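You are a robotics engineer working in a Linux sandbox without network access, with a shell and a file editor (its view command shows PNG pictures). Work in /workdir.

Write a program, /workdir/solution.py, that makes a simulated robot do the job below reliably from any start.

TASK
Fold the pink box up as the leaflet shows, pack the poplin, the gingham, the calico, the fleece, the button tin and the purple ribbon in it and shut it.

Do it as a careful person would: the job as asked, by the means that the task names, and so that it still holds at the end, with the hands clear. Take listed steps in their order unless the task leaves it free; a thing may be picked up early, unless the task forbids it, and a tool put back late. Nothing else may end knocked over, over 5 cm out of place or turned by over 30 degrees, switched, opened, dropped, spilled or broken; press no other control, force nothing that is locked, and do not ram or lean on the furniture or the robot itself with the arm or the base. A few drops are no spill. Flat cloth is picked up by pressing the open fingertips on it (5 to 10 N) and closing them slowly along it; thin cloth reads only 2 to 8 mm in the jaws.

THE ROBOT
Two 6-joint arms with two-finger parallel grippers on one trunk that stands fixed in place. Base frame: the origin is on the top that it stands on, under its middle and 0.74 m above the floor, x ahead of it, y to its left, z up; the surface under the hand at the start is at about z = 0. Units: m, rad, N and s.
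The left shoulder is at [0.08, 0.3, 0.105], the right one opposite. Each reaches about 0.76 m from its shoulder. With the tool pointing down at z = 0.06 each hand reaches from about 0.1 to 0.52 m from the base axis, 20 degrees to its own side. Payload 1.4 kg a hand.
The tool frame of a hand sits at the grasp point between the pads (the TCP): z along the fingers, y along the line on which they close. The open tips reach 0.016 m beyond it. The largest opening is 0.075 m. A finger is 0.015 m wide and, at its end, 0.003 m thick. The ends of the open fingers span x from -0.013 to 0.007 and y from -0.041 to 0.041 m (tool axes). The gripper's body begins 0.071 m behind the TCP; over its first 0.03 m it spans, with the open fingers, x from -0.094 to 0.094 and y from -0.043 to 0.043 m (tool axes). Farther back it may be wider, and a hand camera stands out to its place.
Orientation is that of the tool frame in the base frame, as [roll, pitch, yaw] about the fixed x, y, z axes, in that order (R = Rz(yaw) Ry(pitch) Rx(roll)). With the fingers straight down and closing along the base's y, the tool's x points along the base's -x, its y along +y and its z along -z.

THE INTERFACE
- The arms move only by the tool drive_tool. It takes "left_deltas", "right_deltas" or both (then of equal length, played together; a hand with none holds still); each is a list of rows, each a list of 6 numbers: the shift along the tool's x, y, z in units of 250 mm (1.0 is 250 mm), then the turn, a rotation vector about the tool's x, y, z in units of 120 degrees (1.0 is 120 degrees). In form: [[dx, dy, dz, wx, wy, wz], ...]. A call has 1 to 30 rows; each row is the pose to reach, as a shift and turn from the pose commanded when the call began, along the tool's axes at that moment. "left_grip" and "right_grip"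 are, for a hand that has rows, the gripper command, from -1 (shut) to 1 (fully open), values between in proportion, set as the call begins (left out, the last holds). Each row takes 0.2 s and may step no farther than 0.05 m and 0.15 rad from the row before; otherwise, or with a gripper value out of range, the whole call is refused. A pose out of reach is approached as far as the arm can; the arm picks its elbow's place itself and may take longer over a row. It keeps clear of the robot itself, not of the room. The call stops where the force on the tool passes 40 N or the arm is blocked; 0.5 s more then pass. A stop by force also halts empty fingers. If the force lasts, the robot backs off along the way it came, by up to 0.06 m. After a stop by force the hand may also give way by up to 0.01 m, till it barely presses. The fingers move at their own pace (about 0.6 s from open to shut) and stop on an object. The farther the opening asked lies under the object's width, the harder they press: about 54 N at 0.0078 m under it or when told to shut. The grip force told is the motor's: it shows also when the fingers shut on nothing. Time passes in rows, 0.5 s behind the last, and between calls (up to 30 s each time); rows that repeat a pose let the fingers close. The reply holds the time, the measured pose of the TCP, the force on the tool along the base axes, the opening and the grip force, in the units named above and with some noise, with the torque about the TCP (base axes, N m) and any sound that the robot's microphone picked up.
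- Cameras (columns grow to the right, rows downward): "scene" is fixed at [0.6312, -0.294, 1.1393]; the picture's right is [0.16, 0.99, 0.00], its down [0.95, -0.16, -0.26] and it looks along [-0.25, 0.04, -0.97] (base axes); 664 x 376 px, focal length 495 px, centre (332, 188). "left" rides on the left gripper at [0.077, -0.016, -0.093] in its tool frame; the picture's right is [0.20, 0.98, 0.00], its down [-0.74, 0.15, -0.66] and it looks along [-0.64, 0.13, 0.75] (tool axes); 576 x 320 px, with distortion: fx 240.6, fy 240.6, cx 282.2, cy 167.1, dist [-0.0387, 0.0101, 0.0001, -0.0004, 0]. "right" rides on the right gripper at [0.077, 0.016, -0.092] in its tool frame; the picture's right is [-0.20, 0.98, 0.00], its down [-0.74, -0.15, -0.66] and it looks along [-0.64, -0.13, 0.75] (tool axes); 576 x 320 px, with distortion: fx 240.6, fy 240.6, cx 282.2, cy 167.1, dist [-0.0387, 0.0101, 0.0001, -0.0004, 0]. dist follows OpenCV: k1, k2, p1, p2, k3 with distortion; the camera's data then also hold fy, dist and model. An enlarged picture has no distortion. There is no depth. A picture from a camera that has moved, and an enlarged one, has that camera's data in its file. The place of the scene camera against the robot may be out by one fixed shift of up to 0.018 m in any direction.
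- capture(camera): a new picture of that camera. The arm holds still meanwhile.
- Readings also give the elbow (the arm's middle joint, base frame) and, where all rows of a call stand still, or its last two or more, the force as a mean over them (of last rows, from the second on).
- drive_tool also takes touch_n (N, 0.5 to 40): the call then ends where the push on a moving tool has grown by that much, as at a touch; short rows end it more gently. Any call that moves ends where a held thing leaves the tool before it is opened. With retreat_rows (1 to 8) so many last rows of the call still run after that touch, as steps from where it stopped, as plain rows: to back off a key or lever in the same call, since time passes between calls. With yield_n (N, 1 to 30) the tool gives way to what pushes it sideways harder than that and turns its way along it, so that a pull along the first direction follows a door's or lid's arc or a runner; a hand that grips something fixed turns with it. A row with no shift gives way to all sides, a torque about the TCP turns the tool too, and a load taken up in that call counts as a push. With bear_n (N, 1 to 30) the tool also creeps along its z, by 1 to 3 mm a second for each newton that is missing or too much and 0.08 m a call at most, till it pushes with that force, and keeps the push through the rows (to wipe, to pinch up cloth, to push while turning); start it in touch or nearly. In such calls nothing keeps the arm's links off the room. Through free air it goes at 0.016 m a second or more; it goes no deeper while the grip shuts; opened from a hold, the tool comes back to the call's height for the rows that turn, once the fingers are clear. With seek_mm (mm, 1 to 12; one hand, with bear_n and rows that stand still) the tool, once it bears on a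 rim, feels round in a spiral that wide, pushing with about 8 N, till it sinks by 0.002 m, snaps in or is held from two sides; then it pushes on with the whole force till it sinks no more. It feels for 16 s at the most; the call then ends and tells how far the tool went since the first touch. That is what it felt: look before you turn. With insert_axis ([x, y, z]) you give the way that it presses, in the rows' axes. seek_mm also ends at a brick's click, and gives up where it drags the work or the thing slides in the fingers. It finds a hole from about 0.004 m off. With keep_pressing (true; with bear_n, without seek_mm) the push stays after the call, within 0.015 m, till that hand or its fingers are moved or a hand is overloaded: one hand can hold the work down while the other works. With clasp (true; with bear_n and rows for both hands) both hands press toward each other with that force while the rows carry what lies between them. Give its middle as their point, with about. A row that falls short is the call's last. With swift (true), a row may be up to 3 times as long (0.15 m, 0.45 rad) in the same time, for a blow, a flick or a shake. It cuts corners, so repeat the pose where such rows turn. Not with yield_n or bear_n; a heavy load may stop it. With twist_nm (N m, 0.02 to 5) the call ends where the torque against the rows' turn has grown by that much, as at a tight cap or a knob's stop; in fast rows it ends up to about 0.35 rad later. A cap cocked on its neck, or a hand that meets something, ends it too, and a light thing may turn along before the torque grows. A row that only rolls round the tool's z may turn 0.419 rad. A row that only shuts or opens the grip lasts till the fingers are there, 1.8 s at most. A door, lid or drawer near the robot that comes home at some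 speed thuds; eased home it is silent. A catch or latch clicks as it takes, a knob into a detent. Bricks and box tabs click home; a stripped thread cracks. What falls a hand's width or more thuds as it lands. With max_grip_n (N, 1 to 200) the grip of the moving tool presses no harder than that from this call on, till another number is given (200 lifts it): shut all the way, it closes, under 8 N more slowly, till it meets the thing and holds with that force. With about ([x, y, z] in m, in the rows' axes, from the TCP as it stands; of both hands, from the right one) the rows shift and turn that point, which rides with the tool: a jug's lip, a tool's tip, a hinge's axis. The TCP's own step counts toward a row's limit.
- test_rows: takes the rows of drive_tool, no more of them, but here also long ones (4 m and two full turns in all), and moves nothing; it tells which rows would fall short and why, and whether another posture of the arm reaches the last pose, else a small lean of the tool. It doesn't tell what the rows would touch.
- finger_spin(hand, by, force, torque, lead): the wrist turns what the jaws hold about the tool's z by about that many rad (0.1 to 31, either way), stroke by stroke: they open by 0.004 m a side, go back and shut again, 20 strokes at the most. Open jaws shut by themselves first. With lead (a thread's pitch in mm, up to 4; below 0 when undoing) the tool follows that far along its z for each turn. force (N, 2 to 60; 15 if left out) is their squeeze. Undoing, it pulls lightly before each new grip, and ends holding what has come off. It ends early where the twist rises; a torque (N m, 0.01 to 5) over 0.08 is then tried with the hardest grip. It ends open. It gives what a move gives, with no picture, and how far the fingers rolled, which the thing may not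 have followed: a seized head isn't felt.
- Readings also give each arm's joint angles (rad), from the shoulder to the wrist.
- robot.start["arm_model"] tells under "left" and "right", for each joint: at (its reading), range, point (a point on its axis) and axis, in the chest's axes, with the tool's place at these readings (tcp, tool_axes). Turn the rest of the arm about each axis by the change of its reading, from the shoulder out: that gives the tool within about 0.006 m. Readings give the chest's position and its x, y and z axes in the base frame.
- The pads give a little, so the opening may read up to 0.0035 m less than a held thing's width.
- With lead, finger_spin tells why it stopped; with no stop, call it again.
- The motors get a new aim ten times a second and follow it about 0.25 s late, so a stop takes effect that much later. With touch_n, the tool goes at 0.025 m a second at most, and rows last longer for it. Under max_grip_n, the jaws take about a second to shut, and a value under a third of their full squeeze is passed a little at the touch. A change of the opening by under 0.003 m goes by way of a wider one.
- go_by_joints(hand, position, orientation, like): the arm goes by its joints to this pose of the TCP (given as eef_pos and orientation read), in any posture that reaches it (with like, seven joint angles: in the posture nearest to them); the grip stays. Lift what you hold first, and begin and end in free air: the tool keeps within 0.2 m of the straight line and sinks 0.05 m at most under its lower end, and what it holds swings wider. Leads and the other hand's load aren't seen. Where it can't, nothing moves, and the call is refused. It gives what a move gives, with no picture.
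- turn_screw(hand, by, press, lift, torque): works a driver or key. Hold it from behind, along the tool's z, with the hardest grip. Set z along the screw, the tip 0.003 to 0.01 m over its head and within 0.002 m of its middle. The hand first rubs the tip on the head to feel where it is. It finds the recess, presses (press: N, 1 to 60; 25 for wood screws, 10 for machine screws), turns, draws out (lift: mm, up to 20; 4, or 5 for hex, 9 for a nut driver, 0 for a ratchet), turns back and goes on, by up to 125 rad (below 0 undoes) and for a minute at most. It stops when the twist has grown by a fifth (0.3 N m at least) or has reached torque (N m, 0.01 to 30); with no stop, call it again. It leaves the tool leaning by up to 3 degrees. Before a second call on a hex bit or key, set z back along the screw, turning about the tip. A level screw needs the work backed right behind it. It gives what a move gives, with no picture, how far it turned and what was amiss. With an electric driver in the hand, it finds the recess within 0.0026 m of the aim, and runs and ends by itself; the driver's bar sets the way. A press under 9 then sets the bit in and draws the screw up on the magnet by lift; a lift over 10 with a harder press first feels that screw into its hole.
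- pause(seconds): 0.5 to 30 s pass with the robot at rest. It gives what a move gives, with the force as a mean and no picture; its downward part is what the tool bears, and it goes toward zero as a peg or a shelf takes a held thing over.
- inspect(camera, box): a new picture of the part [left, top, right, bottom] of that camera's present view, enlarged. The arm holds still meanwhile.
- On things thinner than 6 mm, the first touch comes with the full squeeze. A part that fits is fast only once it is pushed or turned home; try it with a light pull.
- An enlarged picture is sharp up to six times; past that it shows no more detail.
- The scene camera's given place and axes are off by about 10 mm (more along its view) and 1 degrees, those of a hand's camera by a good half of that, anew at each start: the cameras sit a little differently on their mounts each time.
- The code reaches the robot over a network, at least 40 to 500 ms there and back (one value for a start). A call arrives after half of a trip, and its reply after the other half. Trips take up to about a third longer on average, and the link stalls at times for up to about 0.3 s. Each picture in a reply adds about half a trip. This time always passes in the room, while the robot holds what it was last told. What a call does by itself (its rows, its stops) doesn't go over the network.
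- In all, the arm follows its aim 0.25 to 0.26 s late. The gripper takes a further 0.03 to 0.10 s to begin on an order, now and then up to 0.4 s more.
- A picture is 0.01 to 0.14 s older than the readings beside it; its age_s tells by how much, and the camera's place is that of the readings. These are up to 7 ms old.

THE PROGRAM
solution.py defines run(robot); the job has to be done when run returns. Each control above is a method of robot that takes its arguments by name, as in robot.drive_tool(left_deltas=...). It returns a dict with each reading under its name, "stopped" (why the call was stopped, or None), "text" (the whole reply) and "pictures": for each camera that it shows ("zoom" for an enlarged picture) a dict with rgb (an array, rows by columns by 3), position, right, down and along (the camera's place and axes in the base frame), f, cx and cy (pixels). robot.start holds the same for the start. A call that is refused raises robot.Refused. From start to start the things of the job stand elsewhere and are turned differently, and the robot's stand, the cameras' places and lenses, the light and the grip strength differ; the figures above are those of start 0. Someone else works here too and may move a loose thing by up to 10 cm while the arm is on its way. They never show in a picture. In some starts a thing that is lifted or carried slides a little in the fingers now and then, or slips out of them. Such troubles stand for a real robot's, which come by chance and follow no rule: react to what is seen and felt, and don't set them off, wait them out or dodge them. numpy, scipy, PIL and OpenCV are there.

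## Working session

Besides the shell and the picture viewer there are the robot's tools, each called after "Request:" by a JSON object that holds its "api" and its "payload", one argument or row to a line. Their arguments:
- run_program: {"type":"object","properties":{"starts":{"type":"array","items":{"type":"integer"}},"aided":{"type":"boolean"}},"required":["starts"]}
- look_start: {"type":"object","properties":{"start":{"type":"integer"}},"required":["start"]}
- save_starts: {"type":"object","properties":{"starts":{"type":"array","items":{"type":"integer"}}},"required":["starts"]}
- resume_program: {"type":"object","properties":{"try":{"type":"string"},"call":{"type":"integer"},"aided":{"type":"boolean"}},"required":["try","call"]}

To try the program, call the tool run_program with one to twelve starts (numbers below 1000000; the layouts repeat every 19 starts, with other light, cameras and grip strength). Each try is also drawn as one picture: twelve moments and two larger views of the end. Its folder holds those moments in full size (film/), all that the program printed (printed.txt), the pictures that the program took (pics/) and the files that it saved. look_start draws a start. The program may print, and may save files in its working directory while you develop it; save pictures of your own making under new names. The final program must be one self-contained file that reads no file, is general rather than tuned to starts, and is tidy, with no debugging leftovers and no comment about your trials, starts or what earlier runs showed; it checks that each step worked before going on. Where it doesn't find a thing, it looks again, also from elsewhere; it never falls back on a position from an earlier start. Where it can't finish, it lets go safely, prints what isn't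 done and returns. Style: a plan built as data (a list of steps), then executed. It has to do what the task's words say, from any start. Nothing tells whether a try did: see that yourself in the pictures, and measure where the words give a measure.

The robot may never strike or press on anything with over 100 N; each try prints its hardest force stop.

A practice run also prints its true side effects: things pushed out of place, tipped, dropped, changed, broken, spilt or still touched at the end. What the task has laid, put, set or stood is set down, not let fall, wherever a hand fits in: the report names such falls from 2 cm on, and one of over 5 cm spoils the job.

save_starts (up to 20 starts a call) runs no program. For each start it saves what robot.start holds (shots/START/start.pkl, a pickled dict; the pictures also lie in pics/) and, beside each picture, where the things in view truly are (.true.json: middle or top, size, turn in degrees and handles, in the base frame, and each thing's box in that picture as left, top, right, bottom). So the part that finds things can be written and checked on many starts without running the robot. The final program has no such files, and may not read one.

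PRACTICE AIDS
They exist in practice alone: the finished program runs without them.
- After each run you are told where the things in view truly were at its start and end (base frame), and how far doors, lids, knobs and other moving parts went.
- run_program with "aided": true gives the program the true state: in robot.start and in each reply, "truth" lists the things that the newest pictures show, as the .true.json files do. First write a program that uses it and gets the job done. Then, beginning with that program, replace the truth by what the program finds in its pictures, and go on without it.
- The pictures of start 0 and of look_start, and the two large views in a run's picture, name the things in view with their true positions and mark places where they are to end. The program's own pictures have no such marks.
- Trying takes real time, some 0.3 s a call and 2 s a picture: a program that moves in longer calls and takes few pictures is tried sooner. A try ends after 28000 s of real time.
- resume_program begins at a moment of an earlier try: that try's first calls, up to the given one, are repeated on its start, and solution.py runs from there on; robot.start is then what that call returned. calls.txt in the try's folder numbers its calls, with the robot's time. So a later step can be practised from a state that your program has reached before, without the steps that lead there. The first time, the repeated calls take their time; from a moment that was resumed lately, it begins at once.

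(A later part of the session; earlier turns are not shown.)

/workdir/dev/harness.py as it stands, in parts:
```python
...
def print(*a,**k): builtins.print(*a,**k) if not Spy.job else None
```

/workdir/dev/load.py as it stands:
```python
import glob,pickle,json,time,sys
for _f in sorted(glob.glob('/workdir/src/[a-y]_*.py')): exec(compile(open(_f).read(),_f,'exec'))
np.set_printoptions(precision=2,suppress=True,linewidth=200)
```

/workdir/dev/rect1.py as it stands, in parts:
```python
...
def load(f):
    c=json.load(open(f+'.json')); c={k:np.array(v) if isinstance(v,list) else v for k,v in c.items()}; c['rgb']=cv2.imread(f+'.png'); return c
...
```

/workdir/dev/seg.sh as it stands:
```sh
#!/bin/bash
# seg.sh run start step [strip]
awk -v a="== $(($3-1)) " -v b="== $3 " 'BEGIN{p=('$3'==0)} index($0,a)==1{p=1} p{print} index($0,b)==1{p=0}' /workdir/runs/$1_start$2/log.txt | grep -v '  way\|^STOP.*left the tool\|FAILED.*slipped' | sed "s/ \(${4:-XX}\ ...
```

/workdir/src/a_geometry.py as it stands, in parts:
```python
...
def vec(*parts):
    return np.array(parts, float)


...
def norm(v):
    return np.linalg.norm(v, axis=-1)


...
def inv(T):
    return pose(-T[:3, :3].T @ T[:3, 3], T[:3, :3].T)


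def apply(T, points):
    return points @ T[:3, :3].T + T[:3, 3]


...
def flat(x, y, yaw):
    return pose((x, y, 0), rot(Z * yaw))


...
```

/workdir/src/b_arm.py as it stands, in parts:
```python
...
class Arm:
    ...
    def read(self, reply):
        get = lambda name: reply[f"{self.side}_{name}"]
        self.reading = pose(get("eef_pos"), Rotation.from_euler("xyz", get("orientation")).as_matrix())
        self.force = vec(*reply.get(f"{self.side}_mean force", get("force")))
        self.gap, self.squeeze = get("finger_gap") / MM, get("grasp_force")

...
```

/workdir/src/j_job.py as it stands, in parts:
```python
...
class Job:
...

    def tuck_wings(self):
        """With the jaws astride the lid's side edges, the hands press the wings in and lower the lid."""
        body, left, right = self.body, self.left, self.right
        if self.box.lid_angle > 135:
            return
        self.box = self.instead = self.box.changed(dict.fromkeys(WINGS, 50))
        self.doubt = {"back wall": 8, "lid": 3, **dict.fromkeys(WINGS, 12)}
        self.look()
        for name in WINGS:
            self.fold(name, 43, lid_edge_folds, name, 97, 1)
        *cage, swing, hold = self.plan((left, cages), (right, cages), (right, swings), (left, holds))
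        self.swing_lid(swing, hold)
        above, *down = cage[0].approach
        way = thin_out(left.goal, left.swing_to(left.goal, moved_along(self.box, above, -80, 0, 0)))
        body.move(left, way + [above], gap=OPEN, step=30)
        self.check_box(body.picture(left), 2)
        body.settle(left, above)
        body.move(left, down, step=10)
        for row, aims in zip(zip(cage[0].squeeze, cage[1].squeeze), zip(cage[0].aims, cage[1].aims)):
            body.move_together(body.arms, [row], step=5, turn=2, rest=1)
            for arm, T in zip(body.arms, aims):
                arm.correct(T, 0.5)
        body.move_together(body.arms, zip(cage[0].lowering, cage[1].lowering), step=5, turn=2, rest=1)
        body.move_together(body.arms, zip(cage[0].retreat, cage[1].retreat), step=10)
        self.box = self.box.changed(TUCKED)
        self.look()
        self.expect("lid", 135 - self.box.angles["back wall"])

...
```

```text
truly, at the start (base frame, m): pink box middle [0.255, -0.36, 0.002], turned 170.0 degrees; poplin middle [0.14, 0.035, 0.016], turned 10.0 degrees; pink box inside top [0.255, -0.362, 0.003], turned 170.0 degrees; gingham middle [0.251, 0.047, 0.016], turned 5.0 degrees; calico middle [0.149, -0.042, 0.016], turned 4.0 degrees; fleece middle [0.261, -0.03, 0.016], turned 9.0 degrees; button tin middle [0.165, -0.119, 0.017], turned 7.0 degrees; purple ribbon middle [0.264, -0.107, 0.017], turned 7.0 degrees; pink box left front ear middle [0.39, -0.29, 0.002], turned to 0.0 degrees (shut 90.0, open 0.0); pink box left side middle [0.375, -0.381, 0.002], turned to 0.0 degrees (shut 90.0, open 0.0); pink box front wall middle [0.271, -0.27, 0.002], turned to -0.0 degrees (shut 90.0, open 0.0); pink box wall top middle [0.275, -0.247, 0.002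], turned to -0.0 degrees (shut 90.0, open 0.0); pink box inner wall middle [0.278, -0.225, 0.002], turned to 0.0 degrees (shut 90.0, open 0.0); pink box left back ear middle [0.359, -0.47, 0.002], turned to 0.0 degrees (shut 90.0, open 0.0); pink box back wall middle [0.24, -0.45, 0.002], turned to -0.0 degrees (shut 90.0, open 0.0); pink box right front ear middle [0.152, -0.248, 0.002], turned to 0.0 degrees (shut 90.0, open 0.0)
truly, at the end (base frame, m): pink box middle [0.297, -0.265, 0.002], turned -86.0 degrees; pink box inside top [0.299, -0.265, 0.003], turned -86.0 degrees; calico middle [0.304, -0.264, 0.011], turned 6.0 degrees; fleece middle [0.305, -0.264, 0.027], turned 5.0 degrees; button tin middle [0.269, -0.205, 0.012], turned 39.0 degrees; purple ribbon middle [0.328, -0.205, 0.012], turned 53.0 degrees; pink box left lid wing middle [0.292, -0.167, 0.024], turned to 87.0 degrees (shut 90.0, open 0.0); pink box left side middle [0.29, -0.163, 0.021], turned to 89.1 degrees (shut 90.0, open 0.0); pink box lid middle [0.301, -0.264, 0.039], turned to 90.8 degrees (shut 90.0, open 0.0); pink box left front ear middle [0.223, -0.192, 0.021], turned to 89.5 degrees (shut 90.0, open 0.0); pink box wall top middle [0.228, -0.27, 0.041], turned to 88.3 degrees (shut 90.0, open 0.0); pink box lid flap middle [0.236, -0.269, 0.022], turned to 89.6 degrees (shut 90.0, open 0.0); pink box inner wall middle [0.232, -0.269, 0.022], turned to 90.7 degrees (shut 90.0, open 0.0); pink box front wall middle [0.225, -0.27, 0.021], turned to 89.2 degrees (shut 90.0, open 0.0); pink box back wall middle [0.368, -0.26, 0.021], turned to 90.6 degrees (shut 90.0, open 0.0); goods board middle [0.205, -0.036, 0.004], turned 7.0 degrees
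truly, parts that move: pink box left front ear turns from 90 (shut) to 0 (open) degrees: 0 at the start, -29.3 to 150.3 on the way, 89.5 at the end; pink box left side turns from 90 (shut) to 0 (open) degrees: 0 at the start, 0 to 148.4 on the way, 89.1 at the end; pink box front wall turns from 90 (shut) to 0 (open) degrees: -0 at the start, -0.5 to 90.7 on the way, 89.2 at the end; pink box wall top turns from 90 (shut) to 0 (open) degrees: -0 at the start, -0.1 to 98.6 on the way, 88.3 at the end; pink box inner wall turns from 90 (shut) to 0 (open) degrees: 0 at the start, 0 to 108.4 on the way, 90.7 at the end; pink box left back ear turns from 90 (shut) to 0 (open) degrees: 0 at the start, -30 to 140.5 on the way, 89.7 at the end; pink box back wall turns from 90 (shut) to 0 (open) degrees: -0 at the start, -1.9 to 90.7 on the way, 90.6 at the end; pink box right front ear turns from 90 (shut) to 0 (open) degrees: 0 at the start, -30.7 to 146.9 on the way, 89.5 at the end

start 139: the program ran to its end; ended at 1608 s after 767 calls; force stops 0; side effects: none; picture: runs/105_start139/film.png
truly, at the start (base frame, m): pink box middle [0.216, -0.185, 0.002], turned 174.0 degrees; poplin middle [0.204, 0.159, 0.016], turned 40.0 degrees; pink box inside top [0.216, -0.186, 0.003], turned 174.0 degrees; gingham middle [0.294, 0.226, 0.016], turned 35.0 degrees; calico middle [0.251, 0.097, 0.016], turned 34.0 degrees; fleece middle [0.341, 0.164, 0.016], turned 39.0 degrees; button tin middle [0.303, 0.038, 0.017], turned 37.0 degrees; purple ribbon middle [0.383, 0.099, 0.017], turned 37.0 degrees; pink box left back ear middle [0.327, -0.288, 0.002], turned to 0.0 degrees (shut 90.0, open 0.0); pink box left side middle [0.337, -0.198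, 0.002], turned to 0.0 degrees (shut 90.0, open 0.0); pink box left lid wing middle [0.308, -0.376, 0.002], turned to 0.0 degrees (shut 90.0, open 0.0); goods board middle [0.296, 0.131, 0.004], turned 37.0 degrees; pink box back wall middle [0.206, -0.276, 0.002], turned to -0.0 degrees (shut 90.0, open 0.0); pink box left front ear middle [0.346, -0.106, 0.002], turned to 0.0 degrees (shut 90.0, open 0.0); pink box lid middle [0.197, -0.361, 0.002], turned to 0.0 degrees (shut 90.0, open 0.0); pink box lid flap middle [0.188, -0.442, 0.002], turned to 0.0 degrees (shut 90.0, open 0.0)
truly, at the end (base frame, m): pink box middle [0.293, -0.187, 0.002], turned -82.0 degrees; poplin middle [0.301, -0.187, 0.011], turned 10.0 degrees; pink box inside top [0.294, -0.187, 0.003], turned -82.0 degrees; gingham middle [0.287, -0.132, 0.011], turned 7.0 degrees; calico middle [0.303, -0.187, 0.027], turned 11.0 degrees; fleece middle [0.288, -0.129, 0.027], turned 9.0 degrees; pink box right lid wing middle [0.309, -0.284, 0.024], turned to 87.0 degrees (shut 90.0, open 0.0); pink box wall top middle [0.225, -0.197, 0.041], turned to 88.6 degrees (shut 90.0, open 0.0); pink box right side middle [0.307, -0.288, 0.021], turned to 89.1 degrees (shut 90.0, open 0.0); pink box lid middle [0.297, -0.187, 0.039], turned to 91.0 degrees (shut 90.0, open 0.0); pink box lid flap middle [0.232, -0.196, 0.021], turned to 89.4 degrees (shut 90.0, open 0.0); pink box inner wall middle [0.229, -0.196, 0.022], turned to 90.3 degrees (shut 90.0, open 0.0); pink box front wall middle [0.222, -0.197, 0.021], turned to 89.2 degrees (shut 90.0, open 0.0); pink box back wall middle [0.363, -0.177, 0.021], turned to 90.6 degrees (shut 90.0, open 0.0); pink box left front ear middle [0.214, -0.12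, 0.021], turned to 89.5 degrees (shut 90.0, open 0.0); pink box left lid wing middle [0.282, -0.09, 0.024], turned to 87.0 degrees (shut 90.0, open 0.0)
truly, parts that move: pink box left back ear turns from 90 (shut) to 0 (open) degrees: 0 at the start, -30.8 to 149 on the way, 87.2 at the end; pink box left side turns from 90 (shut) to 0 (open) degrees: 0 at the start, -0.1 to 148.5 on the way, 89.1 at the end; pink box left lid wing turns from 90 (shut) to 0 (open) degrees: 0 at the start, 0 to 93.6 on the way, 87 at the end; pink box back wall turns from 90 (shut) to 0 (open) degrees: -0 at the start, -1.3 to 90.7 on the way, 90.6 at the end; pink box left front ear turns from 90 (shut) to 0 (open) degrees: 0 at the start, -30.1 to 149.1 on the way, 89.5 at the end; pink box lid turns from 90 (shut) to 0 (open) degrees: 0 at the start, -1 to 91 on the way, 91 at the end; pink box lid flap turns from 90 (shut) to 0 (open) degrees: 0 at the start, 0 to 149.3 on the way, 89.4 at the end; pink box right lid wing turns from 90 (shut) to 0 (open) degrees: 0 at the start, 0 to 106 on the way, 87 at the end

start 132: the program ran to its end; ended at 1545 s after 819 calls; force stops 0; side effects: none; picture: runs/105_start132/film.png
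truly, at the start (base frame, m): pink box middle [0.28, -0.251, 0.002], turned 114.0 degrees; poplin middle [0.216, 0.015, 0.016], turned 98.0 degrees; pink box inside top [0.278, -0.252, 0.003], turned 114.0 degrees; gingham middle [0.208, 0.127, 0.016], turned 93.0 degrees; calico middle [0.294, 0.022, 0.016], turned 92.0 degrees; fleece middle [0.285, 0.134, 0.016], turned 97.0 degrees; button tin middle [0.371, 0.034, 0.017], turned 95.0 degrees; purple ribbon middle [0.363, 0.134, 0.017], turned 95.0 degrees; pink box left front ear middle [0.413, -0.325, 0.002], turned to 0.0 degrees (shut 90.0, open 0.0); pink box front wall middle [0.363, -0.214, 0.002], turned to -0.0 degrees (shut 90.0, open 0.0); pink box wall top middle [0.384, -0.205, 0.002], turned to -0.0 degrees (shut 90.0, open 0.0); pink box left side middle [0.328, -0.362, 0.002], turned to 0.0 degrees (shut 90.0, open 0.0); pink box inner wall middle [0.405, -0.196, 0.002], turned to 0.0 degrees (shut 90.0, open 0.0); pink box left back ear middle [0.245, -0.398, 0.002], turned to 0.0 degrees (shut 90.0, open 0.0); pink box back wall middle [0.196, -0.288, 0.002], turned to -0.0 degrees (shut 90.0, open 0.0); pink box right front ear middle [0.316, -0.103, 0.002], turned to 0.0 degrees (shut 90.0, open 0.0)
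truly, at the end (base frame, m): pink box middle [0.318, -0.179, 0.002], turned -89.0 degrees; pink box inside top [0.32, -0.178, 0.003], turned -89.0 degrees; calico middle [0.323, -0.179, 0.011], turned 2.0 degrees; fleece middle [0.324, -0.179, 0.027], turned 1.0 degrees; button tin middle [0.287, -0.122, 0.012], turned 82.0 degrees; pink box right lid wing middle [0.322, -0.276, 0.024], turned to 87.0 degrees (shut 90.0, open 0.0); pink box right side middle [0.319, -0.28, 0.021], turned to 89.1 degrees (shut 90.0, open 0.0); pink box wall top middle [0.25, -0.179, 0.041], turned to 89.8 degrees (shut 90.0, open 0.0); pink box lid middle [0.323, -0.178, 0.038], turned to 91.2 degrees (shut 90.0, open 0.0); pink box lid flap middle [0.257, -0.179, 0.021], turned to 89.2 degrees (shut 90.0, open 0.0); pink box front wall middle [0.247, -0.179, 0.021], turned to 89.2 degrees (shut 90.0, open 0.0); pink box back wall middle [0.39, -0.178, 0.021], turned to 90.6 degrees (shut 90.0, open 0.0); pink box left front ear middle [0.249, -0.102, 0.021], turned to 89.5 degrees (shut 90.0, open 0.0); pink box left lid wing middle [0.32, -0.081, 0.024], turned to 87.1 degrees (shut 90.0, open 0.0); pink box left side middle [0.317, -0.077, 0.021], turned to 89.8 degrees (shut 90.0, open 0.0); goods board middle [0.289, 0.078, 0.004], turned 95.0 degrees
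truly, parts that move: pink box left front ear turns from 90 (shut) to 0 (open) degrees: 0 at the start, -32.1 to 143 on the way, 89.5 at the end; pink box front wall turns from 90 (shut) to 0 (open) degrees: -0 at the start, -0.4 to 90.9 on the way, 89.2 at the end; pink box wall top turns from 90 (shut) to 0 (open) degrees: -0 at the start, -0.1 to 98.4 on the way, 89.8 at the end; pink box left side turns from 90 (shut) to 0 (open) degrees: 0 at the start, 0 to 149 on the way, 89.8 at the end; pink box inner wall turns from 90 (shut) to 0 (open) degrees: 0 at the start, 0 to 108.8 on the way, 89.1 at the end; pink box left back ear turns from 90 (shut) to 0 (open) degrees: 0 at the start, -32.8 to 152.8 on the way, 90.3 at the end; pink box back wall turns from 90 (shut) to 0 (open) degrees: -0 at the start, -1.5 to 90.7 on the way, 90.6 at the end; pink box right front ear turns from 90 (shut) to 0 (open) degrees: 0 at the start, -27.8 to 149.7 on the way, 89.5 at the end

start 145: the program ran to its end; ended at 1536 s after 764 calls; force stops 0; side effects: none; picture: runs/105_start145/film.png
truly, at the start (base frame, m): pink box middle [0.339, -0.307, 0.002], turned 81.0 degrees; poplin middle [0.307, -0.052, 0.016], turned -152.0 degrees; pink box inside top [0.337, -0.307, 0.003], turned 81.0 degrees; gingham middle [0.205, -0.098, 0.016], turned -157.0 degrees; calico middle [0.275, 0.018, 0.016], turned -158.0 degrees; fleece middle [0.173, -0.027, 0.016], turned -153.0 degrees; button tin middle [0.237, 0.087, 0.017], turned -155.0 degrees; purple ribbon middle [0.146, 0.045, 0.017], turned -155.0 degrees; pink box front wall middle [0.429, -0.322, 0.002], turned to -0.0 degrees (shut 90.0, open 0.0); pink box wall top middle [0.452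, -0.325, 0.002], turned to -0.0 degrees (shut 90.0, open 0.0); pink box inner wall middle [0.474, -0.329, 0.002], turned to 0.0 degrees (shut 90.0, open 0.0); pink box right front ear middle [0.45, -0.203, 0.002], turned to 0.0 degrees (shut 90.0, open 0.0); pink box right side middle [0.359, -0.187, 0.002], turned to 0.0 degrees (shut 90.0, open 0.0); pink box left front ear middle [0.411, -0.441, 0.002], turned to 0.0 degrees (shut 90.0, open 0.0); pink box back wall middle [0.249, -0.292, 0.002], turned to -0.0 degrees (shut 90.0, open 0.0); pink box left side middle [0.32, -0.427, 0.002], turned to 0.0 degrees (shut 90.0, open 0.0)
truly, at the end (base frame, m): pink box middle [0.297, -0.241, 0.002], turned -89.0 degrees; pink box inside top [0.299, -0.241, 0.003], turned -89.0 degrees; button tin middle [0.269, -0.184, 0.012], turned -162.0 degrees; purple ribbon middle [0.329, -0.18, 0.012], turned -142.0 degrees; pink box left lid wing middle [0.298, -0.143, 0.024], turned to 87.0 degrees (shut 90.0, open 0.0); pink box left side middle [0.295, -0.139, 0.021], turned to 89.1 degrees (shut 90.0, open 0.0); pink box left front ear middle [0.227, -0.165, 0.021], turned to 89.5 degrees (shut 90.0, open 0.0); pink box lid middle [0.302, -0.241, 0.039], turned to 90.9 degrees (shut 90.0, open 0.0); pink box wall top middle [0.229, -0.242, 0.041], turned to 89.6 degrees (shut 90.0, open 0.0); pink box lid flap middle [0.236, -0.242, 0.022], turned to 89.5 degrees (shut 90.0, open 0.0); pink box inner wall middle [0.233, -0.242, 0.022], turned to 89.3 degrees (shut 90.0, open 0.0); pink box front wall middle [0.225, -0.243, 0.021], turned to 89.2 degrees (shut 90.0, open 0.0); pink box back wall middle [0.369, -0.239, 0.021], turned to 90.6 degrees (shut 90.0, open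 0.0); goods board middle [0.224, -0.005, 0.004], turned -155.0 degrees; pink box right lid wing middle [0.302, -0.339, 0.024], turned to 87.0 degrees (shut 90.0, open 0.0); pink box right side middle [0.299, -0.343, 0.021], turned to 89.1 degrees (shut 90.0, open 0.0)
truly, parts that move: pink box front wall turns from 90 (shut) to 0 (open) degrees: -0 at the start, -0.1 to 90.6 on the way, 89.2 at the end; pink box wall top turns from 90 (shut) to 0 (open) degrees: -0 at the start, -0 to 98.4 on the way, 89.6 at the end; pink box inner wall turns from 90 (shut) to 0 (open) degrees: 0 at the start, 0 to 108.9 on the way, 89.3 at the end; pink box right front ear turns from 90 (shut) to 0 (open) degrees: 0 at the start, -27.8 to 146.7 on the way, 89.5 at the end; pink box right side turns from 90 (shut) to 0 (open) degrees: 0 at the start, 0 to 147.9 on the way, 89.1 at the end; pink box left front ear turns from 90 (shut) to 0 (open) degrees: 0 at the start, -33 to 150 on the way, 89.5 at the end; pink box back wall turns from 90 (shut) to 0 (open) degrees: -0 at the start, -1.5 to 90.7 on the way, 90.6 at the end; pink box left side turns from 90 (shut) to 0 (open) degrees: 0 at the start, 0 to 149.2 on the way, 89.1 at the end

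start 148: the program ran to its end; ended at 1641 s after 763 calls; force stops 0; side effects: none; picture: runs/105_start148/film.png
truly, at the start (base frame, m): pink box middle [0.313, -0.298, 0.002], turned 84.0 degrees; poplin middle [0.279, 0.215, 0.016], turned -35.0 degrees; pink box inside top [0.311, -0.298, 0.003], turned 84.0 degrees; gingham middle [0.367, 0.146, 0.016], turned -40.0 degrees; calico middle [0.231, 0.153, 0.016], turned -41.0 degrees; fleece middle [0.32, 0.084, 0.016], turned -36.0 degrees; pink box front wall middle [0.404, -0.308, 0.002], turned to -0.0 degrees (shut 90.0, open 0.0); pink box wall top middle [0.426, -0.311, 0.002], turned to -0.0 degrees (shut 90.0, open 0.0); pink box inner wall middle [0.448, -0.313, 0.002], turned to 0.0 degrees (shut 90.0, open 0.0); pink box right front ear middle [0.418, -0.188, 0.002], turned to 0.0 degrees (shut 90.0, open 0.0); pink box left front ear middle [0.391, -0.429, 0.002], turned to 0.0 degrees (shut 90.0, open 0.0); pink box right side middle [0.326, -0.178, 0.002], turned to 0.0 degrees (shut 90.0, open 0.0); pink box left side middle [0.299, -0.418, 0.002], turned to 0.0 degrees (shut 90.0, open 0.0); pink box back wall middle [0.222, -0.288, 0.002], turned to -0.0 degrees (shut 90.0, open 0.0); pink box right back ear middle [0.236, -0.168, 0.002], turned to 0.0 degrees (shut 90.0, open 0.0); goods board middle [0.276, 0.119, 0.004], turned -38.0 degrees
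truly, at the end (base frame, m): pink box middle [0.302, -0.178, 0.002], turned -86.0 degrees; poplin middle [0.3, -0.118, 0.011], turned -175.0 degrees; pink box inside top [0.304, -0.178, 0.003], turned -86.0 degrees; gingham middle [0.301, -0.118, 0.027], turned -176.0 degrees; calico middle [0.309, -0.176, 0.011], turned 10.0 degrees; fleece middle [0.307, -0.177, 0.027], turned -173.0 degrees; pink box right lid wing middle [0.312, -0.275, 0.024], turned to 87.0 degrees (shut 90.0, open 0.0); pink box right side middle [0.31, -0.279, 0.021], turned to 89.1 degrees (shut 90.0, open 0.0); pink box wall top middle [0.234, -0.183, 0.041], turned to 88.3 degrees (shut 90.0, open 0.0); pink box lid middle [0.307, -0.177, 0.038], turned to 91.4 degrees (shut 90.0, open 0.0); pink box inner wall middle [0.237, -0.183, 0.022], turned to 90.6 degrees (shut 90.0, open 0.0); pink box lid flap middle [0.241, -0.182, 0.021], turned to 89.4 degrees (shut 90.0, open 0.0); pink box front wall middle [0.23, -0.183, 0.021], turned to 89.2 degrees (shut 90.0, open 0.0); pink box back wall middle [0.373, -0.172, 0.021], turned to 90.6 degrees (shut 90.0, open 0.0); pink box left front ear middle [0.228, -0.106, 0.021], turned to 89.5 degrees (shut 90.0, open 0.0); pink box left lid wing middle [0.297, -0.08, 0.024], turned to 87.0 degrees (shut 90.0, open 0.0)
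truly, parts that move: pink box front wall turns from 90 (shut) to 0 (open) degrees: -0 at the start, -0.1 to 90.8 on the way, 89.2 at the end; pink box wall top turns from 90 (shut) to 0 (open) degrees: -0 at the start, -0 to 98.5 on the way, 88.3 at the end; pink box inner wall turns from 90 (shut) to 0 (open) degrees: 0 at the start, 0 to 108.6 on the way, 90.6 at the end; pink box right front ear turns from 90 (shut) to 0 (open) degrees: 0 at the start, -30.6 to 147.7 on the way, 89.5 at the end; pink box left front ear turns from 90 (shut) to 0 (open) degrees: 0 at the start, -29.1 to 149.5 on the way, 89.5 at the end; pink box right side turns from 90 (shut) to 0 (open) degrees: 0 at the start, 0 to 148.6 on the way, 89.1 at the end; pink box left side turns from 90 (shut) to 0 (open) degrees: 0 at the start, 0 to 148.3 on the way, 89.1 at the end; pink box back wall turns from 90 (shut) to 0 (open) degrees: -0 at the start, -0.7 to 90.7 on the way, 90.6 at the end
```

```bash
cd /workdir; cp -r src old/src13; for d in runs/105_*; do echo "-- ${d#*start} $(grep '^==' $d/log.txt | tail -1)"; grep 'FAILED\|Trace' $d/log.txt | grep -v 'slipped from' | cut -c8-110; done; dev/seg.sh 105 203 24 'LS\|RS\|FW\|WT\|IW\|LFE\|RFE\|LBE\|RBE' | cut -c1-150 | head -34
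```

```text
-- 132 == 24 shut the lid call 819 t 1544.9
417 expect the right back ear stands at 80 degrees
476 expect the left back ear stands at 77 degrees
-- 139 == 24 shut the lid call 767 t 1607.7
404 expect the right back ear stands at 80 degrees
-- 145 == 24 shut the lid call 764 t 1535.7
388 expect the right back ear stands at 71 degrees
-- 148 == 24 shut the lid call 763 t 1640.4
399 expect the right back ear stands at 71 degrees
-- 201 == 24 shut the lid call 771 t 1515.9
413 expect the right back ear stands at 77 degrees
-- 203 == 24 shut the lid call 906 t 1793.7
457 expect the right back ear stands at 77 degrees
814 expect the lid stands at 30 degrees
-- 206 == 24 shut the lid call 756 t 1447.5
398 expect the right back ear stands at 76 degrees
-- 207 == 24 shut the lid call 893 t 1847.4
403 expect the right back ear stands at 73 degrees
632 pick the poplin is not where it was seen
644 pick the poplin is not where it was seen
664 pick the fingers do not get down beside the poplin
681 pick the fingers do not get down beside the poplin
696 pick the poplin is not where it was seen
-- 208 == 24 shut the lid call 766 t 1456.4
-- 209 == 24 shut the lid call 797 t 1528.9
421 expect the right back ear stands at 79 degrees
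687 pick the button tin is not where it was seen
-- 47 == 24 shut the lid call 818 t 1822.4
== 23 tuck the lid's wings in call 872 t 1706.0
  chk 877 0.92 d1/0.5 E[302 -209 -82.9] | T[300 -199 -83.0 0] BW89 LID54 LW86 RW86 FL89
   . 878 brush r tip (-0 -35 96) lag (-0 0 -1) F (0 1 2) gap 55.8/0.0 T[300 -199 -83.0 0] BW89 LID54 LW86 FL89
   . 879 brush r tip (-2 -41 75) lag (-4 15 7) F (-1 1 2) gap 56.1/0.6 T[300 -199 -83.0 0] BW91 LID63 LW86 FL89
   . 880 brush r tip (-2 -40 70) lag (-4 10 6) F (0 2 1) gap 45.3/1.5 T[298 -199 -83.0 0] BW91 LID67 LW86 FL102
   . 881 brush r tip (-1 -39 65) lag (-4 8 5) F (0 0 1) gap 38.7/1.5 T[296 -199 -83.0 0] BW91 LID70 LW86 FL116
   . 882 brush r tip (-2 -33 66) lag (-4 12 10) F (-0 -2 4) gap 31.2/2.2 T[298 -198 -84.0 0] BW85 LID75 LW86 FL128
   . 883 brush r tip (-2 -37 58) lag (-5 11 8) F (-1 -1 1) gap 31.8/2.4 T[297 -199 -84.0 0] BW88 LID77 LW86 FL129
   . 884 brush r tip (-2 -39 52) lag (-5 11 9) F (-0 -1 5) gap 32.7/8.1 T[297 -199 -84.0 0] BW91 LID78 LW86 FL131
   . 885 brush r tip (-2 -43 51) lag (-4 12 7) F (-1 -3 3) gap 39.6/4.6 T[297 -199 -84.0 0] BW91 LID80 LW86 FL113
   . 886 brush r tip (-1 -46 47) lag (-3 9 2) F (1 -1 2) gap 45.6/0.1 T[297 -199 -84.0 0] BW91 LID85 LW87 FL94
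   . 887 brush r tip (-1 -46 48) lag (-4 10 9) F (1 -1 7) gap 45.3/0.0 T[297 -199 -84.0 0] BW91 LID85 LW87 FL94
   . 888 shut r tip (-2 -48 48) lag (-9 27 15) F (1 1 11) gap 45.6/0.2 T[297 -199 -84.0 0] BW91 LID85 LW87 FL94
   . 890 shut r tip (-1 -53 85) lag (-1 -1 -3) F (0 -1 -1) gap 45.3/0.2 T[297 -199 -84.0 0] BW90 LID85 LW87 FL94
 fit 895 0.94 d4/0.8 E[299 -209 -83.2] BW90 LID76 | T[297 -199 -84.0 0] BW90 LID85 LW87 RW87 FL94
 fit 900 0.91 d4/0.8 E[299 -208 -83.2] BW89 LID103 | T[297 -199 -84.0 0] BW90 LID85 LW87 RW87 FL94
 fit 905 0.94 d4/0.7 E[299 -208 -83.2] BW89 LID103 | T[297 -199 -84.0 0] BW90 LID85 LW87 RW87 FL94
== 24 shut the lid call 906 t 1793.7
```

```bash
cd /workdir && cat > dev/t35.py <<'E'
exec(open('/workdir/dev/load.py').read())
G=['poplin','gingham','calico','fleece','button tin','purple ribbon']
last={}
for f in sorted(glob.glob(f'runs/{sys.argv[1]}/fit_*.pkl')):
    d=pickle.load(open(f,'rb')); t=d['things']
    if 'pink box' not in t: continue
    B=flat(*t['pink box']['centre'][:2],t['pink box']['yaw']); o=''
    for g in G:
        if g in t:
            p=apply(inv(B),vec(*t[g]['centre']))*1e3
            if abs(p[:2]).max()<100 and (g not in last or norm(p-last[g])>2): last[g]=p; o+=' %s(%.0f %.0f %.0f)'%(g[:3],*p)
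    if o: print(f[-8:-4],o)
E
python3 dev/t35.py 105_start203; dev/seg.sh 105 203 23 'LS\|RS\|FW\|WT\|IW\|LFE\|RFE\|LBE\|RBE' | grep -v aim | cut -c5-140 | sed 's/tuck_wings //; s/ gap [0-9./]*//' | awk '$1!="." || $2<815' | head -36; grep -h ' shut r' runs/10[35]_*/log.txt | awk 'NR%2==1{printf "%s ", $8}'
```

```text
0651  pop(-60 9 66)
0673  pop(-60 9 11) gin(-59 5 65)
0695  gin(-59 6 27) cal(0 7 62)
0717  cal(1 8 11) fle(0 5 65)
0738  fle(0 6 27) but(58 -26 69)
0758  but(59 -23 12) pur(57 31 68)
0769  fle(-2 5 27) pur(58 32 12)
0804  pop(-59 3 11) gin(-58 0 27) cal(0 3 11) fle(-1 0 27) but(58 -40 12)
0895  pop(-61 5 11) gin(-60 2 27)
2 pack the purple ribbon call 765 t 1436.2
 769 0.96 d0/0.1 E[311 -212 -85.7] BW35 LID-2 RW55 LW56 | T[309 -203 -86.0 0] BW34 RW50
k 773 0.89 d0/0.4 E[311 -212 -86.1] | T[309 -203 -86.0 0] BW34 LW50 RW50 FL89
k 778 0.90 d1/0.3 E[311 -212 -86.0] | T[309 -203 -86.0 0] RW50 FL89
 779 swing_lid l tip (-62 -54 40) lag (9 6 23) F (-0 -0 4) T[309 -203 -86.0 0] RW50 FL89
 781 swing_lid r tip (88 -7 89) lag (-3 9 2) F (0 1 1) T[309 -203 -87.0 0] LW50 RW50 FL89
 783 swing_lid l tip (-194 -72 87) lag (1 -2 -1) F (2 -1 1) T[308 -203 -87.0 0] LID50 LW48 RW48 FL89
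 785 l tip (-110 -10 117) lag (-2 0 2) F (-2 -1 -2) T[308 -203 -87.0 0] LID50 LW48 RW48 FL89
k 788 0.65 d4/0.6 E[307 -212 -86.4] | T[308 -203 -87.0 0] BW91 LID50 LW48 RW48 FL89
 789 settle l tip (-108 -10 116) lag (0 0 1) F (-0 1 0) T[308 -203 -87.0 0] BW91 LID50 LW48 RW48 FL89
 790 l tip (-89 -10 91) lag (1 0 1) F (-1 -1 0) T[296 -205 -88.0 0] BW91 LID46 LW48 RW48 FL89
 791 l tip (-89 -9 93) lag (2 1 1) F (-1 -0 0) T[296 -205 -88.0 0] BW91 LID44 LW48 RW48 FL89
 791 r tip (86 -9 91) lag (-3 1 -2) F (-0 -1 -1) T[296 -205 -88.0 0] BW91 LID44 LW48 RW48 FL89
 792 l tip (-82 -8 94) lag (-4 0 -1) F (-2 -0 -0) T[293 -203 -88.0 0] BW90 LID43 LW48 RW49 FL89
 792 r tip (82 -8 93) lag (4 3 -2) F (2 0 -1) T[293 -203 -88.0 0] BW90 LID43 LW48 RW49 FL89
 793 l tip (-79 -4 97) lag (-7 1 -6) F (-3 -1 -1) T[292 -203 -88.0 0] BW87 LID41 LW54 RW53 FL89
 793 r tip (80 -5 99) lag (7 2 -3) F (2 0 -1) T[292 -203 -88.0 0] BW87 LID41 LW54 RW53 FL89
 794 l tip (-76 -1 101) lag (-13 2 -6) F (-3 1 -0) T[291 -203 -88.0 0] BW85 LID39 LW62 RW61 FL89
 794 r tip (76 -1 102) lag (11 5 -3) F (3 -0 1) T[291 -203 -88.0 0] BW85 LID39 LW62 RW61 FL89
 795 l tip (-73 -1 102) lag (-19 2 -8) F (-4 -1 -0) T[289 -203 -87.0 0] BW84 LID39 LW70 RW73 FL89
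 795 r tip (70 -1 103) lag (13 5 -4) F (3 1 0) T[289 -203 -87.0 0] BW84 LID39 LW70 RW73 FL89
 796 l tip (-71 -1 103) lag (-24 2 -7) F (-7 0 0) T[288 -203 -87.0 0] BW82 LID39 LW72 RW81 FL89
 796 r tip (66 -0 104) lag (16 6 -3) F (5 1 -0) T[288 -203 -87.0 0] BW82 LID39 LW72 RW81 FL89
 797 l tip (-70 -4 99) lag (-24 2 -8) F (-7 1 2) T[288 -204 -87.0 0] BW82 LID44 LW74 RW82 FL89
 797 r tip (66 -3 100) lag (16 7 -3) F (7 0 1) T[288 -204 -87.0 0] BW82 LID44 LW74 RW82 FL89
 798 l tip (-55 -28 63) lag (3 -5 -2) F (-1 -0 0) T[293 -207 -88.0 0] BW91 LID63 LW97 RW104 FL89
 798 r tip (58 -28 64) lag (-1 -3 1) F (2 -1 -0) T[293 -207 -88.0 0] BW91 LID63 LW97 RW104 FL89
 799 l tip (-168 -20 109) lag (14 0 4) F (-1 -2 -2) T[284 -211 -86.0 0] BW48 LID30 LW54 RW57 FL89
 799 r tip (171 -16 107) lag (-11 4 2) F (-1 -2 -1) T[284 -211 -86.0 0] BW48 LID30 LW54 RW57 FL89
 804 0.94 d26/0.8 E[287 -221 -84.9] BW48 LID30 RW61 LW65 | T[284 -211 -86.0 0] BW48 LID30 LW54 RW57 FL89
 809 0.53 d26/0.2 E[286 -220 -85.5] BW90 LID105 RW88 LW83 | T[284 -211 -86.0 0] LID30 LW54 FL89
 809 0.53 d26/0.2 E[286 -220 -85.5] BW90 LID105 RW88 LW83 | T[284 -211 -86.0 0] LID30 LW54 FL89
 809 0.89 d26/0.4 E[286 -220 -85.4] BW47 LID31 RW60 LW58 | T[284 -211 -86.0 0] LID30 LW54 FL89
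 809 0.53 d9/4.8 E[286 -220 -85.6] BW92 LID105 RW87 LW83 | T[284 -211 -86.0 0] LID30 LW54 FL89
 809 0.90 d4/0.4 E[286 -220 -85.3] BW47 LID31 RW60 LW58 | T[284 -211 -86.0 0] LID30 LW54 FL89
 814 0.53 d26/0.4 E[287 -221 -85.3] BW65 LID105 RW88 LW83 | T[284 -211 -86.0 0] BW48 LID30 LW54 RW57 FL89
39) 39) 41) 40) 40) 41) 41) 39) 40) 42) 41) 40) 40) 40) 40) 40) 41) 48) 40) 40) 40) 41) 41) 
```

```bash
cd /workdir && for r in 103 105; do for d in runs/${r}_*; do s=${d#*start}; printf "%s " $r/$s; for k in 11 12; do dev/seg.sh $r $s $k 'LS\|RS\|FW\|WT\|IW\|LFE\|RFE' | grep ' pinch' | sed -n '1p;3p' | sed 's/.*lag \(([^)]*)\).*T\[/\1[/' | awk -v k=$k 'NR==1{sub(/^\([^)]*\)/,""); sub(/\].*/,"]")} k==12{sub(/ RBE[0-9-]*/,"")} k==11{sub(/ LBE[0-9-]*/,"")} {printf "%s ",$0}'; printf "| "; done; echo; done; done | grep -v '/\(133\|134\|136\|137\|138\|141\|144\|139\|201\|209\)'; dev/seg.sh 105 207 17 | grep 'see.*poplin\|FAILED' | grep -v '\.see' | cut -c1-75
```

```text
103/111 [362 -405 -174.0 0] (0 -2 -0)[390 -335 151.0 2] RBE-14 | [387 -334 150.0 0] (6 -5 12)[398 -319 143.0 4] LBE142 | 
103/116 [358 -406 -172.0 0] (-2 0 -2)[382 -332 151.0 2] | [381 -332 149.0 0] (-7 -2 8)[384 -332 151.0 1] LBE152 | 
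103/132 [362 -404 -174.0 0] (3 -0 0)[389 -336 150.0 2] RBE-14 | [390 -334 150.0 0] (6 -6 12)[409 -313 139.0 3] LBE138 | 
103/47 [372 -413 -171.0 0] (2 -2 -0)[387 -331 150.0 2] RBE-15 | [386 -330 150.0 0] (-5 -4 9)[389 -329 151.0 1] LBE151 | 
105/132 [365 -403 -175.0 0] (1 -3 -1)[389 -335 150.0 1] RBE-13 | [390 -331 149.0 0] (6 -7 10)[436 -305 126.0 4] LBE125 | 
105/145 [352 -410 -176.0 0] (-2 1 -2)[382 -330 149.0 2] | [381 -331 148.0 0] (-9 -3 9)[407 -322 138.0 1] LBE139 | 
105/148 [365 -416 -169.0 0] (-1 -3 -4)[386 -297 151.0 3] | [385 -292 149.0 0] (-3 -4 5)[395 -282 145.0 2] LBE145 | 
105/203 [345 -393 -176.0 0] (-1 -1 -3)[377 -322 150.0 3] | [379 -320 147.0 0] (-7 -2 7)[388 -313 144.0 2] LBE146 | 
105/206 [367 -402 -174.0 0] (4 -2 -3)[389 -335 151.0 2] RBE-16 | [389 -334 150.0 0] (3 -5 11)[402 -321 143.0 2] LBE141 | 
105/207 [362 -419 -170.0 0] (-1 1 -0)[390 -337 151.0 3] | [387 -338 149.0 0] (-8 -1 10)[401 -333 144.0 1] LBE144 | 
105/208 [362 -408 -174.0 0] (1 -2 -2)[390 -335 151.0 2] RBE-15 | [389 -317 158.0 0] (3 -0 -2)[388 -336 151.0 2] | 
105/47 [370 -413 -173.0 0] (2 -1 -2)[387 -332 150.0 2] RBE-15 | [381 -310 160.0 0] (3 -0 -2)[387 -329 151.0 2] | 
  see 567 poplin 0.25 (394 63 8) 60 d (1 -1) | T ('(399 56 16)', -117.0, 0)
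  see 573 poplin 0.22 (407 124 8) 75 d (-1 1) | T ('(399 56 16)', -117.0, 0
  see 579 poplin 0.27 (404 56 8) 38 d (1 1) | T ('(399 56 16)', -117.0, 0)
  see 594 poplin 0.29 (407 53 8) 23 d (-1 -1) | T ('(399 56 16)', -117.0, 0
  see 601 poplin 0.25 (388 114 8) 112 d (-1 -1) | T ('(399 56 16)', -117.0,
  see 608 poplin 0.32 (407 47 8) 0 d (-1 1) | T ('(399 56 16)', -117.0, 0)
  see 623 poplin 0.33 (395 66 8) 60 d (-1 -1) | T ('(399 56 16)', -117.0, 0
  see 629 poplin 0.36 (373 105 8) 158 d (1 -1) | T ('(399 56 16)', -117.0, 
  see 632 poplin 0.44 (396 65 8) 60 d (1 4) | T ('(399 56 16)', -117.0, 0)
FAILED 632 pick the poplin is not where it was seen
  see 644 poplin 0.24 (407 46 8) 0 d (1 -1) | T ('(399 56 16)', -117.0, 0)
FAILED 644 pick the poplin is not where it was seen
  see 656 poplin 0.28 (394 64 8) 60 d (-1 1) | T ('(399 56 16)', -117.0, 0)
  see 659 poplin 0.35 (411 47 8) 7 d (1 -1) | T ('(399 56 16)', -117.0, 0)
FAILED 664 pick the fingers do not get down beside the poplin
  see 675 poplin 0.43 (397 66 8) 60 d (1 1) | T ('(399 58 16)', -117.0, 0)
  see 678 poplin 0.35 (411 47 8) 0 d (1 -1) | T ('(399 58 16)', -117.0, 0)
FAILED 681 pick the fingers do not get down beside the poplin
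  see 692 poplin 0.29 (356 48 8) 7 d (1 1) | T ('(400 61 16)', -118.0, 0)
  see 696 poplin 0.34 (404 64 8) 45 d (-1 -1) | T ('(400 61 16)', -118.0, 0
FAILED 696 pick the poplin is not where it was seen
  see 706 poplin 0.74 (400 69 8) 60 d (-1 -1) | T ('(400 61 16)', -118.0, 0
  see 721 poplin 0.73 (310 -148 3) 7 d (1 1) | T ('(311 -153 11)', -175.0, 
```

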